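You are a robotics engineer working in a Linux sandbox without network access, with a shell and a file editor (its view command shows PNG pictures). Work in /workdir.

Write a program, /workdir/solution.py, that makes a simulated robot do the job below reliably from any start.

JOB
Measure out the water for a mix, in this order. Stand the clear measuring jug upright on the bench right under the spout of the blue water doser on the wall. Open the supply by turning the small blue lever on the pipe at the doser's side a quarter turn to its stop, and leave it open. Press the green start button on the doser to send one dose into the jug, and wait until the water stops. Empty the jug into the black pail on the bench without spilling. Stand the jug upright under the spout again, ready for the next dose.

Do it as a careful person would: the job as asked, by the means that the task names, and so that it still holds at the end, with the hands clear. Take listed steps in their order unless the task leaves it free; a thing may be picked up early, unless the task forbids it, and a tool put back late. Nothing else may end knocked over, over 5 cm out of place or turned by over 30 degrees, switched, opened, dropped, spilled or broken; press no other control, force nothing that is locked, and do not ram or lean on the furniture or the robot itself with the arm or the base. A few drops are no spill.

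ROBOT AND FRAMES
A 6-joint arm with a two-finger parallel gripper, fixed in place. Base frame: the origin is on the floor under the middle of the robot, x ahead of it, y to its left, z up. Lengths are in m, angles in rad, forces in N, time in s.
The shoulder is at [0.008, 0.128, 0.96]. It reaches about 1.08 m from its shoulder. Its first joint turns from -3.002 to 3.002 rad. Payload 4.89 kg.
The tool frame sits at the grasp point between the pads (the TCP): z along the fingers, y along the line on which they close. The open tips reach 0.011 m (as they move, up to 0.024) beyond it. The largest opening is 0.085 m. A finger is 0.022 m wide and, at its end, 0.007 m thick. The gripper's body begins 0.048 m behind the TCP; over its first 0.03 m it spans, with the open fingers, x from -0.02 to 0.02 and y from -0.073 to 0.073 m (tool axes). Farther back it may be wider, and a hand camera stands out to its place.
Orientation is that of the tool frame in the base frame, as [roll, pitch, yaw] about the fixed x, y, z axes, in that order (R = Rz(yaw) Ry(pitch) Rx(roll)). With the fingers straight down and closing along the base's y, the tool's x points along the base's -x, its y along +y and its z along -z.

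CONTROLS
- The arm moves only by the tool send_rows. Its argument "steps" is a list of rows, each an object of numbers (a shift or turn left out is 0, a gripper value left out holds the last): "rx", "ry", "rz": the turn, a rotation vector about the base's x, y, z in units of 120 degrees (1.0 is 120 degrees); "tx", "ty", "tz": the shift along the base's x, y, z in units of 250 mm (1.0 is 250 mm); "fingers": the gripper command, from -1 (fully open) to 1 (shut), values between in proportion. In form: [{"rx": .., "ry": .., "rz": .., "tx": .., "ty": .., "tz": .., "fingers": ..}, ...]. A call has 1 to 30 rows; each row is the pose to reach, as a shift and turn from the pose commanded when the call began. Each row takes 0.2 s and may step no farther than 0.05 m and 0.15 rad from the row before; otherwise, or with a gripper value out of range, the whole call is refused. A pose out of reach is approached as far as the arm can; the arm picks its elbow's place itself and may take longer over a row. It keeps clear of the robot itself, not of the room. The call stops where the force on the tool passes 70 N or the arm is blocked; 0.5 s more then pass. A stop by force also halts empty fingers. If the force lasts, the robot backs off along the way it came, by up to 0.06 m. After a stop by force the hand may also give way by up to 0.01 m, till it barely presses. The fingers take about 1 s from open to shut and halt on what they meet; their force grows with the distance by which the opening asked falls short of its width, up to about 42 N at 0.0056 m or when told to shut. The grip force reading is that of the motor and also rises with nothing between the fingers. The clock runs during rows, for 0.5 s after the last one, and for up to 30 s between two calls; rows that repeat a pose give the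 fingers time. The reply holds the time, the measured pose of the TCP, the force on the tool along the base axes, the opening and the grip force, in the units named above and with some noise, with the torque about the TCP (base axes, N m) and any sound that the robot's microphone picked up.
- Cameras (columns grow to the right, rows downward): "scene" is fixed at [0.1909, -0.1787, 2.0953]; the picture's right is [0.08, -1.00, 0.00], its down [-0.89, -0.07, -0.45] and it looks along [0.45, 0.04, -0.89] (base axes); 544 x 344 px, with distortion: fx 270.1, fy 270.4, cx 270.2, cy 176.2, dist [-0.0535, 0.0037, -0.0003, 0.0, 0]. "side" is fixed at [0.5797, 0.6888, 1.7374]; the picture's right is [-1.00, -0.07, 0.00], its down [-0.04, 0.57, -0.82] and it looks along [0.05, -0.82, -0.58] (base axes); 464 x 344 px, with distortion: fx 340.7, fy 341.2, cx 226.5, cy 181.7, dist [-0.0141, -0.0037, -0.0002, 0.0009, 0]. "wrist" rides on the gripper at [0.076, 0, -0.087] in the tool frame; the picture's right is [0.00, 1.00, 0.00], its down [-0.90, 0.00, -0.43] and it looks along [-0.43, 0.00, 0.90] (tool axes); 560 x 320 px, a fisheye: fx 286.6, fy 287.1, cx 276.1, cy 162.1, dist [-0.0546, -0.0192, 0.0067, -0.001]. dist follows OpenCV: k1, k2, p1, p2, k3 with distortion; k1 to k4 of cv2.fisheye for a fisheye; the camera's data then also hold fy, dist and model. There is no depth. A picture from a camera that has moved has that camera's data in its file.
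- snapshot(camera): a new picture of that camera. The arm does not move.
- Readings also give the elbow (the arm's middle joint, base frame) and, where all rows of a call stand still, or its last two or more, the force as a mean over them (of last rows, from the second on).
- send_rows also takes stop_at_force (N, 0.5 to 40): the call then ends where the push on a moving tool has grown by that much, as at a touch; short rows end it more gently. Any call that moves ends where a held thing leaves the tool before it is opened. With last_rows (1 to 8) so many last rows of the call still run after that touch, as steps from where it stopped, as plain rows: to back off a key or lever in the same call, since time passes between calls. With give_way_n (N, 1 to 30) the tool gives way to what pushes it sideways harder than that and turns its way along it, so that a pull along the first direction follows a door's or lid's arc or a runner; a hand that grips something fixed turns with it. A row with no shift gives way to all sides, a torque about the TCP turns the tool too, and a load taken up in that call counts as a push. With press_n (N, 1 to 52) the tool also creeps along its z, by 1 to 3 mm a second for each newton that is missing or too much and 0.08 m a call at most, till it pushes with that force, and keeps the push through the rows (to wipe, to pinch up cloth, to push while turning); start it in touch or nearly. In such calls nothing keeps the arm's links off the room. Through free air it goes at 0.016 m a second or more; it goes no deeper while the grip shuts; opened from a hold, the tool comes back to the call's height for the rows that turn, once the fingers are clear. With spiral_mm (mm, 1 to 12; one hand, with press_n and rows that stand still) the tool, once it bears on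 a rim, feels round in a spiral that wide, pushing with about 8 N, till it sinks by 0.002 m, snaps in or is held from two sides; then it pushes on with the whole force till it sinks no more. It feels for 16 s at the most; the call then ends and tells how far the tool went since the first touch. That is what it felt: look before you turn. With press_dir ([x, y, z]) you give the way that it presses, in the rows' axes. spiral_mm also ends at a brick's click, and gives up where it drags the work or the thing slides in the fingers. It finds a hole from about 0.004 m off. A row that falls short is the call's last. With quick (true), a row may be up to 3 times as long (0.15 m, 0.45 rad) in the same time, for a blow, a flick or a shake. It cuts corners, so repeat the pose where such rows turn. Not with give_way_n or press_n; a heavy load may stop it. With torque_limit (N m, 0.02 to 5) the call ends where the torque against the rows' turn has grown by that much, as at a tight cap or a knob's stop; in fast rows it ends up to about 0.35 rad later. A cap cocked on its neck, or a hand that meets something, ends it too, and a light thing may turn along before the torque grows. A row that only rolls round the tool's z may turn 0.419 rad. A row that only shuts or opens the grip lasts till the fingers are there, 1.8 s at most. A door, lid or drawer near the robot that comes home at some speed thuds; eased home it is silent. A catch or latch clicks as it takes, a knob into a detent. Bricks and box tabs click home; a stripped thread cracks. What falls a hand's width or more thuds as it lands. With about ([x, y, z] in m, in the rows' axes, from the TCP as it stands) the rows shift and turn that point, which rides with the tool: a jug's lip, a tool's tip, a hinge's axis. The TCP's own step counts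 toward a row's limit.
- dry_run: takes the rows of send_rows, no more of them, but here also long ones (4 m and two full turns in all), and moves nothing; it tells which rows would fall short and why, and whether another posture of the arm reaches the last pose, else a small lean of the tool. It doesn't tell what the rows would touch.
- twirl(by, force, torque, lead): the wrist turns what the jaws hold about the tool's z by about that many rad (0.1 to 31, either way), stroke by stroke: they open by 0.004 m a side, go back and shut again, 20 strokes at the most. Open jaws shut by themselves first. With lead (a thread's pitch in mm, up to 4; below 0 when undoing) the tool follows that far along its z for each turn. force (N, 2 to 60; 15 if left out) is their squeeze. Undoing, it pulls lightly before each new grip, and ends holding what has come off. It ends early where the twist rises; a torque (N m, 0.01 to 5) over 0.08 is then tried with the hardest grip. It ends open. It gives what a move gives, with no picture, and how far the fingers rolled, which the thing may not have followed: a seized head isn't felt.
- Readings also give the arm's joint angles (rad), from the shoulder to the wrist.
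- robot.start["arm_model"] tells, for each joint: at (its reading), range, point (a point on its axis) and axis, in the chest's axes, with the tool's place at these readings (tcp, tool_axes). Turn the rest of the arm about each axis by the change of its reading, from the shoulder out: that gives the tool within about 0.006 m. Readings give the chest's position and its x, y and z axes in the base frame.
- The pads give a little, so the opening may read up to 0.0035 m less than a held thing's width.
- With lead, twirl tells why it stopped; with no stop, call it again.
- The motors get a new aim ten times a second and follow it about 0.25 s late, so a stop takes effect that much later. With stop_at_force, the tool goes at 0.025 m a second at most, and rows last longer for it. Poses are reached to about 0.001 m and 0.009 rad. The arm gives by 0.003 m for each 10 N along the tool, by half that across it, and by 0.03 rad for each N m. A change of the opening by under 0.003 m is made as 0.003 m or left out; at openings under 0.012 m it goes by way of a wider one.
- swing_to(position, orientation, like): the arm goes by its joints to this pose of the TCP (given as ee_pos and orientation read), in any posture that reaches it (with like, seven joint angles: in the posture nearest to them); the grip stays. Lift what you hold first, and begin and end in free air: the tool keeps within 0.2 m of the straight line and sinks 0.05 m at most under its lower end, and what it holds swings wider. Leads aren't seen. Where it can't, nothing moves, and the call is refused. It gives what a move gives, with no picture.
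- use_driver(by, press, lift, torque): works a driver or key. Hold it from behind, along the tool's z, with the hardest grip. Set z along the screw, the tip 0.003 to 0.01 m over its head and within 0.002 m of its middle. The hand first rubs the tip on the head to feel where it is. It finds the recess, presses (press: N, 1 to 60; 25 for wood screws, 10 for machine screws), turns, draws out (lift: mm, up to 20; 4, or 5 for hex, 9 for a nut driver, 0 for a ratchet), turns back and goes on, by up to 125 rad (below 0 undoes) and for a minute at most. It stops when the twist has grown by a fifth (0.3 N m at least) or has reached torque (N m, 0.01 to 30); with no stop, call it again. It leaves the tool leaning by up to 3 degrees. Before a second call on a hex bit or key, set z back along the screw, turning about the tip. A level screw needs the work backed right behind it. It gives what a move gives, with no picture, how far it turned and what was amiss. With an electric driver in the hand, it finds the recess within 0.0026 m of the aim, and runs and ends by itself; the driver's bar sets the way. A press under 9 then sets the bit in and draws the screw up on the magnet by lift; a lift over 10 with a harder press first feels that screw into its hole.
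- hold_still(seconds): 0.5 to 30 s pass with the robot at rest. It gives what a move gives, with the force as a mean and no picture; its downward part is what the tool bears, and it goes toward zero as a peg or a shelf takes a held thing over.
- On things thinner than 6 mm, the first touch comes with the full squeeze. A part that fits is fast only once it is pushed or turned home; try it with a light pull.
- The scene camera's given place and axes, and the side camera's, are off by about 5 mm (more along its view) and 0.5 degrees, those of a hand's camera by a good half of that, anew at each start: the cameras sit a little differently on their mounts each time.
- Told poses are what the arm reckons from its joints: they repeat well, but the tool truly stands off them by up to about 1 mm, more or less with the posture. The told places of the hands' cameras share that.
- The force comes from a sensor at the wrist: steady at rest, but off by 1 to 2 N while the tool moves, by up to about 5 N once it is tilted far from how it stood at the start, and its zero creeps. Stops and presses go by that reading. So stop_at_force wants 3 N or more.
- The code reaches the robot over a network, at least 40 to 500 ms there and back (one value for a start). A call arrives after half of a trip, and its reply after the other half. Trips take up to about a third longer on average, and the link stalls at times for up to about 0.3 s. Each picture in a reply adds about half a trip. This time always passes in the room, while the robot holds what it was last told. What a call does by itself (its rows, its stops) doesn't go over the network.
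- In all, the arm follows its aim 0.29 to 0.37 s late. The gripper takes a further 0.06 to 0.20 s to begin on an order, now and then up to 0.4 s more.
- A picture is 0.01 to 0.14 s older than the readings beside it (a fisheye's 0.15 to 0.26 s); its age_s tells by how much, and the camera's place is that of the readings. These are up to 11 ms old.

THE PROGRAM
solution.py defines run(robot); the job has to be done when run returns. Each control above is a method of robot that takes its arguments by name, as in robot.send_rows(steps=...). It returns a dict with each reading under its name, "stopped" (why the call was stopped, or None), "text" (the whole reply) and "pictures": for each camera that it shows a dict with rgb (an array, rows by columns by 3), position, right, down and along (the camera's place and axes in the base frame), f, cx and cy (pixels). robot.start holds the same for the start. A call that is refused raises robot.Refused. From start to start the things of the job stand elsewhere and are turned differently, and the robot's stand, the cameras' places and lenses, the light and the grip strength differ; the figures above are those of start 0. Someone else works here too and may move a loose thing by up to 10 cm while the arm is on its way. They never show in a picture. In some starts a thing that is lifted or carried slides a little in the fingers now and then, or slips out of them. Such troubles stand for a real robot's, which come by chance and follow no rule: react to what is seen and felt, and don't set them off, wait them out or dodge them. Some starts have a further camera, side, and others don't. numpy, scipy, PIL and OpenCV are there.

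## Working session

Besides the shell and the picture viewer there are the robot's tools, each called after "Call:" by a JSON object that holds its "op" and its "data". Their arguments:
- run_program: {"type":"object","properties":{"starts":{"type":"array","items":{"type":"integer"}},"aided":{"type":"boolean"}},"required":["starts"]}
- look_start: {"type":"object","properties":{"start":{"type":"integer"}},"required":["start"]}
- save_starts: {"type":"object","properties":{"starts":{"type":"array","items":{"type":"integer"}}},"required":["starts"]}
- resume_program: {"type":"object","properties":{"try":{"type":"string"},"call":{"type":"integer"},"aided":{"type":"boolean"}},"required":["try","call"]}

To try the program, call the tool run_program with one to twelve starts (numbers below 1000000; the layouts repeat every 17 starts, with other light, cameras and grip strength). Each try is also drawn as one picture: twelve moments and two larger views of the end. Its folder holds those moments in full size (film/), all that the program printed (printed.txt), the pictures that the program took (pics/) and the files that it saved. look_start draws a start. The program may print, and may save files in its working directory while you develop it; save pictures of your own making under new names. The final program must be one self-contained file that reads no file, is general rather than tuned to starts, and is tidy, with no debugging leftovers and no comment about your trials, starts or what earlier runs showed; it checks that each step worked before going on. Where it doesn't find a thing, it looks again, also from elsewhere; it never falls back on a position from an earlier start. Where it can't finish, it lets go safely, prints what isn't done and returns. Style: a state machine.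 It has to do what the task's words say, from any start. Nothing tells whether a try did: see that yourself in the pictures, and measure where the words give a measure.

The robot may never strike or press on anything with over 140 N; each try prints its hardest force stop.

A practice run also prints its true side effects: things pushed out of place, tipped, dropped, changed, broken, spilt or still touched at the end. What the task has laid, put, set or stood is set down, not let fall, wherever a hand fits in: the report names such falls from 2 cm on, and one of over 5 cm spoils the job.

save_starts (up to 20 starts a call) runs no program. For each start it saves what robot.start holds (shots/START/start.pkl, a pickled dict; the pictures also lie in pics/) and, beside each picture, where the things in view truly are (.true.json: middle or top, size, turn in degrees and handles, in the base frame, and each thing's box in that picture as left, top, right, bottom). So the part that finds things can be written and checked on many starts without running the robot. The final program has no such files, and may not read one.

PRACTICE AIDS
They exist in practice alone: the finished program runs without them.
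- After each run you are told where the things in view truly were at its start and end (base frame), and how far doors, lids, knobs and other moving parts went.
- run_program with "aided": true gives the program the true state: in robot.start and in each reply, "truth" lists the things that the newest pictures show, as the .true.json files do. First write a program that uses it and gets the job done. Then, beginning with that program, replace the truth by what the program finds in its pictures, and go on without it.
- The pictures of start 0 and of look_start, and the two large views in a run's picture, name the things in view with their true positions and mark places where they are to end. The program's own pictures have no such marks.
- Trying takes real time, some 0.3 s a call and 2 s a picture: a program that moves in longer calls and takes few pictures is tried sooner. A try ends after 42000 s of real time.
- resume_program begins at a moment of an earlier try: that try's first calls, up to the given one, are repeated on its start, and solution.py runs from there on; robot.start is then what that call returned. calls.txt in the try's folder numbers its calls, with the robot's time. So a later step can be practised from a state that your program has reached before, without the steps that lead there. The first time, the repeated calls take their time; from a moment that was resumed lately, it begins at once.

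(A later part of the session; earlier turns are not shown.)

Call:
{"op": "run_program", "data": {"starts": [850,851,852,853,854,855,856,857,858,859,860,861]}}

```text
start 850: the program ran to its end; ended at 262 s after 121 calls; force stops 0; side effects: none; picture: runs/019_start850/film.png
truly, at the start (base frame, m): measuring jug middle [0.464, 0.026, 0.93], turned 76.0 degrees; doser stand top [0.79, -0.15, 0.86], turned -90.0 degrees; doser stop valve middle [0.963, 0.08, 1.246], turned to 0.0 degrees (shut 0.0, open 90.0); doser start button middle [0.895, -0.21, 1.2], slid to -0.0 (shut 0.0, open 0.004); mixing pail middle [0.455, -0.419, 0.925], turned -84.0 degrees
truly, at the end (base frame, m): measuring jug middle [0.794, -0.125, 0.93], turned 81.0 degrees; doser stand top [0.79, -0.15, 0.86], turned -90.0 degrees; doser stop valve middle [0.963, 0.106, 1.22], turned to 90.0 degrees (shut 0.0, open 90.0); doser start button middle [0.895, -0.21, 1.2], slid to -0.0 (shut 0.0, open 0.004); mixing pail middle [0.455, -0.419, 0.925], turned -84.0 degrees
truly, parts that move: doser stop valve turns from 0 (shut) to 90 (open) degrees: 0 at the start, 0 to 90 on the way, 90 at the end; doser start button slides from 0 (shut) to 4 (open) mm: -0 at the start, -0 to 3.5 on the way, -0 at the end; doser dial turns from 0 (shut) to 120 (open) degrees: 0 at the start, 0 to 0 on the way, 0 at the end; tap spout turns from 0 (shut) to 60 (open) degrees: 0 at the start, 0 to 0 on the way, 0 at the end
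   0.0 s  find_doser
   6.6 s  measure_doser
  25.8 s  survey
  30.5 s  check_jug
  35.8 s  take_empty_jug
  57.2 s  stand_jug
  70.5 s  check_jug
  77.1 s  open_supply
 122.8 s  check_jug
 129.2 s  press_start
 141.1 s  await_dose
 149.0 s  check_jug
 154.0 s  lift_full_jug
 175.7 s  poise_jug
 188.5 s  pour
 224.9 s  stand_jug
 245.6 s  check_jug
 250.7 s  finish
Done: the dose is in the pail, and the jug stands under the spout.

start 851: the program ran to its end; ended at 254 s after 122 calls; force stops 0; side effects: none; picture: runs/019_start851/film.png
truly, at the start (base frame, m): measuring jug middle [0.37, -0.052, 0.93], turned -72.0 degrees; doser stand top [0.74, -0.2, 0.86], turned -90.0 degrees; doser stop valve middle [0.913, 0.03, 1.246], turned to 0.0 degrees (shut 0.0, open 90.0); doser start button middle [0.845, -0.26, 1.2], slid to -0.0 (shut 0.0, open 0.004); mixing pail middle [0.417, -0.443, 0.925], turned -3.0 degrees
truly, at the end (base frame, m): measuring jug middle [0.744, -0.175, 0.93], turned 81.0 degrees; doser stand top [0.74, -0.2, 0.86], turned -90.0 degrees; doser stop valve middle [0.913, 0.056, 1.22], turned to 90.0 degrees (shut 0.0, open 90.0); doser start button middle [0.845, -0.26, 1.2], slid to -0.0 (shut 0.0, open 0.004); mixing pail middle [0.417, -0.443, 0.925], turned -3.0 degrees; doser dial middle [0.841, -0.14, 1.2], turned to 0.0 degrees (shut 0.0, open 120.0)
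truly, parts that move: doser stop valve turns from 0 (shut) to 90 (open) degrees: 0 at the start, 0 to 90 on the way, 90 at the end; doser start button slides from 0 (shut) to 4 (open) mm: -0 at the start, -0 to 3.3 on the way, -0 at the end; doser dial turns from 0 (shut) to 120 (open) degrees: 0 at the start, 0 to 0 on the way, 0 at the end; tap spout turns from 0 (shut) to 60 (open) degrees: 0 at the start, 0 to 0 on the way, 0 at the end
   0.0 s  find_doser
   6.6 s  measure_doser
  24.5 s  survey
  28.8 s  check_jug
  33.8 s  take_empty_jug
  55.0 s  stand_jug
  73.4 s  check_jug
  79.9 s  open_supply
 124.9 s  check_jug
 131.0 s  press_start
 142.4 s  await_dose
 149.6 s  check_jug
 154.2 s  lift_full_jug
 174.4 s  poise_jug
 186.1 s  pour
 219.3 s  stand_jug
 239.3 s  check_jug
 244.2 s  finish
Done: the dose is in the pail, and the jug stands under the spout.

start 852: the program ran to its end; ended at 265 s after 121 calls; force stops 0; side effects: none; picture: runs/019_start852/film.png
truly, at the start (base frame, m): measuring jug middle [0.706, -0.095, 0.93], turned 165.0 degrees; doser stand top [0.79, -0.2, 0.86], turned -90.0 degrees; doser stop valve middle [0.963, 0.03, 1.246], turned to 0.0 degrees (shut 0.0, open 90.0); doser start button middle [0.895, -0.26, 1.2], slid to -0.0 (shut 0.0, open 0.004); mixing pail middle [0.558, -0.463, 0.925], turned -88.0 degrees
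truly, at the end (base frame, m): measuring jug middle [0.794, -0.175, 0.93], turned 81.0 degrees; doser stand top [0.79, -0.2, 0.86], turned -90.0 degrees; doser stop valve middle [0.963, 0.056, 1.22], turned to 90.0 degrees (shut 0.0, open 90.0); doser start button middle [0.895, -0.26, 1.2], slid to -0.0 (shut 0.0, open 0.004); mixing pail middle [0.558, -0.463, 0.925], turned -88.0 degrees
truly, parts that move: doser stop valve turns from 0 (shut) to 90 (open) degrees: 0 at the start, 0 to 90 on the way, 90 at the end; doser start button slides from 0 (shut) to 4 (open) mm: -0 at the start, -0 to 3.2 on the way, -0 at the end; doser dial turns from 0 (shut) to 120 (open) degrees: 0 at the start, 0 to 0 on the way, 0 at the end; tap spout turns from 0 (shut) to 60 (open) degrees: 0 at the start, 0 to 0 on the way, 0 at the end
   0.0 s  find_doser
   6.3 s  measure_doser
  26.3 s  survey
  31.3 s  check_jug
  36.9 s  take_empty_jug
  57.0 s  stand_jug
  69.9 s  check_jug
  76.6 s  open_supply
 124.7 s  check_jug
 131.3 s  press_start
 143.7 s  await_dose
 151.9 s  check_jug
 157.2 s  lift_full_jug
 179.6 s  poise_jug
 191.9 s  pour
 227.0 s  stand_jug
 248.4 s  check_jug
 253.5 s  finish
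Done: the dose is in the pail, and the jug stands under the spout.

start 853: the program ran to its end; ended at 300 s after 120 calls; force stops 0; side effects: none; picture: runs/019_start853/film.png
truly, at the start (base frame, m): measuring jug middle [0.454, -0.019, 0.93], turned -178.0 degrees; doser stand top [0.74, -0.2, 0.86], turned -90.0 degrees; doser stop valve middle [0.913, 0.03, 1.246], turned to 0.0 degrees (shut 0.0, open 90.0); doser start button middle [0.845, -0.26, 1.2], slid to -0.0 (shut 0.0, open 0.004); mixing pail middle [0.508, -0.376, 0.925], turned -2.0 degrees
truly, at the end (base frame, m): measuring jug middle [0.743, -0.174, 0.93], turned 80.0 degrees; doser stand top [0.74, -0.2, 0.86], turned -90.0 degrees; doser stop valve middle [0.913, 0.056, 1.22], turned to 90.0 degrees (shut 0.0, open 90.0); doser start button middle [0.845, -0.26, 1.2], slid to -0.0 (shut 0.0, open 0.004); mixing pail middle [0.508, -0.376, 0.925], turned -2.0 degrees; doser dial middle [0.841, -0.14, 1.2], turned to 0.0 degrees (shut 0.0, open 120.0)
truly, parts that move: doser stop valve turns from 0 (shut) to 90 (open) degrees: 0 at the start, 0 to 90 on the way, 90 at the end; doser start button slides from 0 (shut) to 4 (open) mm: -0 at the start, -0 to 3.9 on the way, -0 at the end; doser dial turns from 0 (shut) to 120 (open) degrees: 0 at the start, 0 to 0 on the way, 0 at the end; tap spout turns from 0 (shut) to 60 (open) degrees: 0 at the start, 0 to 0 on the way, 0 at the end
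   0.0 s  find_doser
   8.4 s  measure_doser
  32.0 s  survey
  37.7 s  check_jug
  44.8 s  take_empty_jug
  67.9 s  stand_jug
  82.9 s  check_jug
  90.2 s  open_supply
 144.2 s  check_jug
 151.6 s  press_start
 165.3 s  await_dose
 174.8 s  check_jug
 181.1 s  lift_full_jug
 207.4 s  poise_jug
 218.4 s  pour
 257.9 s  stand_jug
 281.3 s  check_jug
 287.0 s  finish
Done: the dose is in the pail, and the jug stands under the spout.

start 854: the program ran to its end; ended at 295 s after 141 calls; force stops 0; side effects: none; picture: runs/019_start854/film.png
truly, at the start (base frame, m): measuring jug middle [0.578, -0.154, 0.93], turned -1.0 degrees; doser stand top [0.69, -0.2, 0.86], turned -90.0 degrees; doser stop valve middle [0.863, 0.03, 1.246], turned to 0.0 degrees (shut 0.0, open 90.0); doser start button middle [0.795, -0.26, 1.2], slid to -0.0 (shut 0.0, open 0.004); mixing pail middle [0.362, -0.464, 0.925], turned 48.0 degrees
truly, at the end (base frame, m): measuring jug middle [0.694, -0.174, 0.93], turned 81.0 degrees; doser stand top [0.69, -0.2, 0.86], turned -90.0 degrees; doser stop valve middle [0.863, 0.056, 1.22], turned to 90.0 degrees (shut 0.0, open 90.0); doser start button middle [0.795, -0.26, 1.2], slid to -0.0 (shut 0.0, open 0.004); mixing pail middle [0.362, -0.464, 0.925], turned 48.0 degrees; doser dial middle [0.791, -0.14, 1.2], turned to 0.0 degrees (shut 0.0, open 120.0)
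truly, parts that move: doser stop valve turns from 0 (shut) to 90 (open) degrees: 0 at the start, 0 to 90 on the way, 90 at the end; doser start button slides from 0 (shut) to 4 (open) mm: -0 at the start, -0 to 4 on the way, -0 at the end; doser dial turns from 0 (shut) to 120 (open) degrees: 0 at the start, 0 to 0 on the way, 0 at the end; tap spout turns from 0 (shut) to 60 (open) degrees: 0 at the start, 0 to 0 on the way, 0 at the end
   0.0 s  find_doser
   7.2 s  measure_doser
  26.1 s  survey
  32.0 s  check_jug
  48.2 s  take_empty_jug
  57.0 s  check_jug
  65.0 s  check_jug
  74.9 s  take_empty_jug
  96.4 s  stand_jug
 108.6 s  check_jug
 115.2 s  open_supply
 160.8 s  check_jug
 166.5 s  press_start
 178.4 s  await_dose
 186.1 s  check_jug
 191.1 s  lift_full_jug
 212.6 s  poise_jug
 224.8 s  pour
 259.9 s  stand_jug
 280.1 s  check_jug
 285.1 s  finish
Done: the dose is in the pail, and the jug stands under the spout.

start 855: the program ran to its end; ended at 243 s after 121 calls; force stops 0; side effects: none; picture: runs/019_start855/film.png
truly, at the start (base frame, m): measuring jug middle [0.423, -0.133, 0.93], turned 55.0 degrees; doser stand top [0.74, -0.2, 0.86], turned -90.0 degrees; doser stop valve middle [0.913, 0.03, 1.246], turned to 0.0 degrees (shut 0.0, open 90.0); doser start button middle [0.845, -0.26, 1.2], slid to -0.0 (shut 0.0, open 0.004); mixing pail middle [0.526, -0.514, 0.925], turned -107.0 degrees
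truly, at the end (base frame, m): measuring jug middle [0.744, -0.175, 0.93], turned 80.0 degrees; doser stand top [0.74, -0.2, 0.86], turned -90.0 degrees; doser stop valve middle [0.913, 0.056, 1.22], turned to 90.0 degrees (shut 0.0, open 90.0); doser start button middle [0.845, -0.26, 1.2], slid to -0.0 (shut 0.0, open 0.004); mixing pail middle [0.526, -0.514, 0.925], turned -107.0 degrees; doser dial middle [0.841, -0.14, 1.2], turned to 0.0 degrees (shut 0.0, open 120.0)
truly, parts that move: doser stop valve turns from 0 (shut) to 90 (open) degrees: 0 at the start, 0 to 90 on the way, 90 at the end; doser start button slides from 0 (shut) to 4 (open) mm: -0 at the start, -0 to 3.2 on the way, -0 at the end; doser dial turns from 0 (shut) to 120 (open) degrees: 0 at the start, 0 to 0 on the way, 0 at the end; tap spout turns from 0 (shut) to 60 (open) degrees: 0 at the start, 0 to 0 on the way, 0 at the end
   0.0 s  find_doser
   7.3 s  measure_doser
  24.8 s  survey
  29.0 s  check_jug
  33.2 s  take_empty_jug
  53.2 s  stand_jug
  65.2 s  check_jug
  71.6 s  open_supply
 115.3 s  check_jug
 121.2 s  press_start
 132.7 s  await_dose
 139.8 s  check_jug
 144.5 s  lift_full_jug
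 164.6 s  poise_jug
 176.2 s  pour
 208.8 s  stand_jug
 228.0 s  check_jug
 232.8 s  finish
Done: the dose is in the pail, and the jug stands under the spout.

start 856: the program ran to its end; ended at 253 s after 121 calls; force stops 0; side effects: none; picture: runs/019_start856/film.png
truly, at the start (base frame, m): measuring jug middle [0.398, 0.015, 0.93], turned 95.0 degrees; doser stand top [0.69, -0.15, 0.86], turned -90.0 degrees; doser stop valve middle [0.863, 0.08, 1.246], turned to 0.0 degrees (shut 0.0, open 90.0); doser start button middle [0.795, -0.21, 1.2], slid to -0.0 (shut 0.0, open 0.004); mixing pail middle [0.422, -0.323, 0.925], turned 171.0 degrees
truly, at the end (base frame, m): measuring jug middle [0.692, -0.125, 0.93], turned 80.0 degrees; doser stand top [0.69, -0.15, 0.86], turned -90.0 degrees; doser stop valve middle [0.863, 0.106, 1.22], turned to 90.0 degrees (shut 0.0, open 90.0); doser start button middle [0.795, -0.21, 1.2], slid to -0.0 (shut 0.0, open 0.004); mixing pail middle [0.422, -0.323, 0.925], turned 171.0 degrees; doser dial middle [0.791, -0.09, 1.2], turned to 0.0 degrees (shut 0.0, open 120.0)
truly, parts that move: doser stop valve turns from 0 (shut) to 90 (open) degrees: 0 at the start, 0 to 90 on the way, 90 at the end; doser start button slides from 0 (shut) to 4 (open) mm: -0 at the start, -0 to 3.2 on the way, -0 at the end; doser dial turns from 0 (shut) to 120 (open) degrees: 0 at the start, 0 to 0 on the way, 0 at the end; tap spout turns from 0 (shut) to 60 (open) degrees: 0 at the start, 0 to 0 on the way, 0 at the end
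   0.0 s  find_doser
   6.5 s  measure_doser
  25.2 s  survey
  31.2 s  check_jug
  36.3 s  take_empty_jug
  56.7 s  stand_jug
  69.2 s  check_jug
  75.7 s  open_supply
 121.6 s  check_jug
 127.1 s  press_start
 139.0 s  await_dose
 146.7 s  check_jug
 151.6 s  lift_full_jug
 172.8 s  poise_jug
 184.1 s  pour
 218.5 s  stand_jug
 238.2 s  check_jug
 243.2 s  finish
Done: the dose is in the pail, and the jug stands under the spout.

start 857: the program ran to its end; ended at 283 s after 121 calls; force stops 0; side effects: none; picture: runs/019_start857/film.png
truly, at the start (base frame, m): measuring jug middle [0.502, -0.026, 0.93], turned 167.0 degrees; doser stand top [0.74, -0.2, 0.86], turned -90.0 degrees; doser stop valve middle [0.913, 0.03, 1.246], turned to 0.0 degrees (shut 0.0, open 90.0); doser start button middle [0.845, -0.26, 1.2], slid to -0.0 (shut 0.0, open 0.004); mixing pail middle [0.466, -0.379, 0.925], turned -65.0 degrees
truly, at the end (base frame, m): measuring jug middle [0.743, -0.173, 0.93], turned 80.0 degrees; doser stand top [0.74, -0.2, 0.86], turned -90.0 degrees; doser stop valve middle [0.913, 0.056, 1.22], turned to 90.0 degrees (shut 0.0, open 90.0); doser start button middle [0.845, -0.26, 1.2], slid to -0.0 (shut 0.0, open 0.004); mixing pail middle [0.466, -0.379, 0.925], turned -65.0 degrees; doser dial middle [0.841, -0.14, 1.2], turned to 0.0 degrees (shut 0.0, open 120.0)
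truly, parts that move: doser stop valve turns from 0 (shut) to 90 (open) degrees: 0 at the start, 0 to 90 on the way, 90 at the end; doser start button slides from 0 (shut) to 4 (open) mm: -0 at the start, -0 to 3.7 on the way, -0 at the end; doser dial turns from 0 (shut) to 120 (open) degrees: 0 at the start, 0 to 0 on the way, 0 at the end; tap spout turns from 0 (shut) to 60 (open) degrees: 0 at the start, 0 to 0 on the way, 0 at the end
   0.0 s  find_doser
   6.8 s  measure_doser
  29.1 s  survey
  34.4 s  check_jug
  40.9 s  take_empty_jug
  62.2 s  stand_jug
  76.0 s  check_jug
  83.0 s  open_supply
 133.9 s  check_jug
 141.0 s  press_start
 154.1 s  await_dose
 163.0 s  check_jug
 168.9 s  lift_full_jug
 193.2 s  poise_jug
 206.0 s  pour
 244.1 s  stand_jug
 265.7 s  check_jug
 271.1 s  finish
Done: the dose is in the pail, and the jug stands under the spout.

start 858: the program ran to its end; ended at 297 s after 122 calls; force stops 0; side effects: none; picture: runs/019_start858/film.png
truly, at the start (base frame, m): measuring jug middle [0.575, -0.036, 0.93], turned 63.0 degrees; doser stand top [0.79, -0.2, 0.86], turned -90.0 degrees; doser stop valve middle [0.963, 0.03, 1.246], turned to 0.0 degrees (shut 0.0, open 90.0); doser start button middle [0.895, -0.26, 1.2], slid to -0.0 (shut 0.0, open 0.004); mixing pail middle [0.549, -0.416, 0.925], turned 156.0 degrees
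truly, at the end (base frame, m): measuring jug middle [0.795, -0.175, 0.93], turned 80.0 degrees; doser stand top [0.79, -0.2, 0.86], turned -90.0 degrees; doser stop valve middle [0.963, 0.056, 1.22], turned to 90.0 degrees (shut 0.0, open 90.0); doser start button middle [0.895, -0.26, 1.2], slid to -0.0 (shut 0.0, open 0.004); mixing pail middle [0.549, -0.416, 0.925], turned 156.0 degrees
truly, parts that move: doser stop valve turns from 0 (shut) to 90 (open) degrees: 0 at the start, 0 to 90 on the way, 90 at the end; doser start button slides from 0 (shut) to 4 (open) mm: -0 at the start, -0 to 3.5 on the way, -0 at the end; doser dial turns from 0 (shut) to 120 (open) degrees: 0 at the start, 0 to 0 on the way, 0 at the end; tap spout turns from 0 (shut) to 60 (open) degrees: 0 at the start, 0 to 0 on the way, 0 at the end
   0.0 s  find_doser
   7.0 s  measure_doser
  29.8 s  survey
  35.5 s  check_jug
  42.0 s  take_empty_jug
  66.7 s  stand_jug
  79.5 s  check_jug
  86.7 s  open_supply
 139.1 s  check_jug
 146.5 s  press_start
 159.8 s  await_dose
 169.2 s  check_jug
 175.0 s  lift_full_jug
 200.2 s  poise_jug
 213.3 s  pour
 255.6 s  stand_jug
 278.4 s  check_jug
 284.3 s  finish
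Done: the dose is in the pail, and the jug stands under the spout.

start 859: the program ran to its end; ended at 253 s after 121 calls; force stops 0; side effects: none; picture: runs/019_start859/film.png
truly, at the start (base frame, m): measuring jug middle [0.532, -0.114, 0.93], turned 107.0 degrees; doser stand top [0.79, -0.2, 0.86], turned -90.0 degrees; doser stop valve middle [0.963, 0.03, 1.246], turned to 0.0 degrees (shut 0.0, open 90.0); doser start button middle [0.895, -0.26, 1.2], slid to -0.0 (shut 0.0, open 0.004); mixing pail middle [0.426, -0.469, 0.925], turned 177.0 degrees
truly, at the end (base frame, m): measuring jug middle [0.795, -0.175, 0.93], turned 80.0 degrees; doser stand top [0.79, -0.2, 0.86], turned -90.0 degrees; doser stop valve middle [0.963, 0.056, 1.22], turned to 90.0 degrees (shut 0.0, open 90.0); doser start button middle [0.895, -0.26, 1.2], slid to -0.0 (shut 0.0, open 0.004); mixing pail middle [0.426, -0.469, 0.925], turned 177.0 degrees
truly, parts that move: doser stop valve turns from 0 (shut) to 90 (open) degrees: 0 at the start, 0 to 90 on the way, 90 at the end; doser start button slides from 0 (shut) to 4 (open) mm: -0 at the start, -0 to 3.6 on the way, -0 at the end; doser dial turns from 0 (shut) to 120 (open) degrees: 0 at the start, 0 to 0 on the way, 0 at the end; tap spout turns from 0 (shut) to 60 (open) degrees: 0 at the start, 0 to 0 on the way, 0 at the end
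   0.0 s  find_doser
   7.5 s  measure_doser
  26.2 s  survey
  30.7 s  check_jug
  35.4 s  take_empty_jug
  54.6 s  stand_jug
  66.7 s  check_jug
  73.2 s  open_supply
 118.0 s  check_jug
 124.2 s  press_start
 136.1 s  await_dose
 143.7 s  check_jug
 148.7 s  lift_full_jug
 169.8 s  poise_jug
 182.6 s  pour
 216.6 s  stand_jug
 237.6 s  check_jug
 242.6 s  finish
Done: the dose is in the pail, and the jug stands under the spout.

start 860: the program ran to its end; ended at 297 s after 140 calls; force stops 0; side effects: none; picture: runs/019_start860/film.png
truly, at the start (base frame, m): measuring jug middle [0.689, 0.018, 0.93], turned -5.0 degrees; doser stand top [0.79, -0.15, 0.86], turned -90.0 degrees; doser stop valve middle [0.963, 0.08, 1.246], turned to 0.0 degrees (shut 0.0, open 90.0); doser start button middle [0.895, -0.21, 1.2], slid to -0.0 (shut 0.0, open 0.004); mixing pail middle [0.572, -0.364, 0.925], turned -93.0 degrees
truly, at the end (base frame, m): measuring jug middle [0.795, -0.127, 0.93], turned 76.0 degrees; doser stand top [0.79, -0.15, 0.86], turned -90.0 degrees; doser stop valve middle [0.963, 0.106, 1.22], turned to 90.0 degrees (shut 0.0, open 90.0); doser start button middle [0.895, -0.21, 1.2], slid to -0.0 (shut 0.0, open 0.004); mixing pail middle [0.572, -0.364, 0.925], turned -93.0 degrees
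truly, parts that move: doser stop valve turns from 0 (shut) to 90 (open) degrees: 0 at the start, 0 to 90 on the way, 90 at the end; doser start button slides from 0 (shut) to 4 (open) mm: -0 at the start, -0 to 3.5 on the way, -0 at the end; doser dial turns from 0 (shut) to 120 (open) degrees: 0 at the start, 0 to 0 on the way, 0 at the end; tap spout turns from 0 (shut) to 60 (open) degrees: 0 at the start, 0 to 0 on the way, 0 at the end
   0.0 s  find_doser
   7.1 s  measure_doser
  25.7 s  survey
  30.2 s  check_jug
  46.5 s  take_empty_jug
  56.1 s  check_jug
  68.0 s  check_jug
  71.5 s  take_empty_jug
  93.2 s  stand_jug
 112.7 s  check_jug
 119.4 s  open_supply
 164.4 s  check_jug
 170.6 s  press_start
 182.5 s  await_dose
 190.0 s  check_jug
 195.0 s  lift_full_jug
 215.4 s  poise_jug
 226.7 s  pour
 261.0 s  stand_jug
 280.8 s  check_jug
 285.9 s  finish
Done: the dose is in the pail, and the jug stands under the spout.

start 861: the program ran to its end; ended at 297 s after 121 calls; force stops 0; side effects: none; picture: runs/019_start861/film.png
truly, at the start (base frame, m): measuring jug middle [0.669, -0.028, 0.93], turned 65.0 degrees; doser stand top [0.74, -0.15, 0.86], turned -90.0 degrees; doser stop valve middle [0.913, 0.08, 1.246], turned to 0.0 degrees (shut 0.0, open 90.0); doser start button middle [0.845, -0.21, 1.2], slid to -0.0 (shut 0.0, open 0.004); mixing pail middle [0.481, -0.41, 0.925], turned -103.0 degrees
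truly, at the end (base frame, m): measuring jug middle [0.743, -0.125, 0.93], turned 80.0 degrees; doser stand top [0.74, -0.15, 0.86], turned -90.0 degrees; doser stop valve middle [0.913, 0.106, 1.22], turned to 90.0 degrees (shut 0.0, open 90.0); doser start button middle [0.845, -0.21, 1.2], slid to -0.0 (shut 0.0, open 0.004); mixing pail middle [0.481, -0.41, 0.925], turned -103.0 degrees; doser dial middle [0.841, -0.09, 1.2], turned to 0.0 degrees (shut 0.0, open 120.0)
truly, parts that move: doser stop valve turns from 0 (shut) to 90 (open) degrees: 0 at the start, 0 to 90 on the way, 90 at the end; doser start button slides from 0 (shut) to 4 (open) mm: -0 at the start, -0 to 3.9 on the way, -0 at the end; doser dial turns from 0 (shut) to 120 (open) degrees: 0 at the start, 0 to 0 on the way, 0 at the end; tap spout turns from 0 (shut) to 60 (open) degrees: 0 at the start, 0 to 0 on the way, 0 at the end
   0.0 s  find_doser
   8.0 s  measure_doser
  31.1 s  survey
  36.7 s  check_jug
  43.7 s  take_empty_jug
  68.5 s  stand_jug
  80.2 s  check_jug
  87.4 s  open_supply
 140.4 s  check_jug
 147.7 s  press_start
 161.3 s  await_dose
 170.6 s  check_jug
 176.4 s  lift_full_jug
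 202.1 s  poise_jug
 215.5 s  pour
 254.6 s  stand_jug
 278.4 s  check_jug
 283.9 s  finish
Done: the dose is in the pail, and the jug stands under the spout.
```

```bash
cd /workdir; cmp solution.py dev/final_v3.py && echo same; ls; ls runs | tail -30; ls dev; wc -l solution.py
```

```text
same
dev
pics
runs
shots
solution.py
start0
v
016_start519
016_start520
016_start521
017_start115
017_start118
017_start519
018_start130577
018_start20260
018_start333333
018_start522
018_start523
018_start524
018_start525
018_start526
018_start612345
018_start64001
018_start7013
018_start987654
019_start850
019_start851
019_start852
019_start853
019_start854
019_start855
019_start856
019_start857
019_start858
019_start859
019_start860
019_start861
build.sh
cam.py
chk117.png
chk_regrip.png
chk_regrip2.png
chk_regrip3.png
data.py
fake.py
final_v1.py
final_v2.py
final_v3.py
fp.png
fp.py
fuzz.py
fz_a.txt
fz_b.txt
hstat.npy
hstat.py
hstat2.py
inhand.py
kin.py
logger.py
lowcarry.py
mont.py
old
p1_geom.py
p2_arm.py
p3_plan.py
p4_aided.py
p4_eyes.py
p5_job.py
retreat.py
sheet.py
sheet_v1.png
sheet_v2_0.png
sheet_v2_1.png
simall.py
summ.py
1311 solution.py
```

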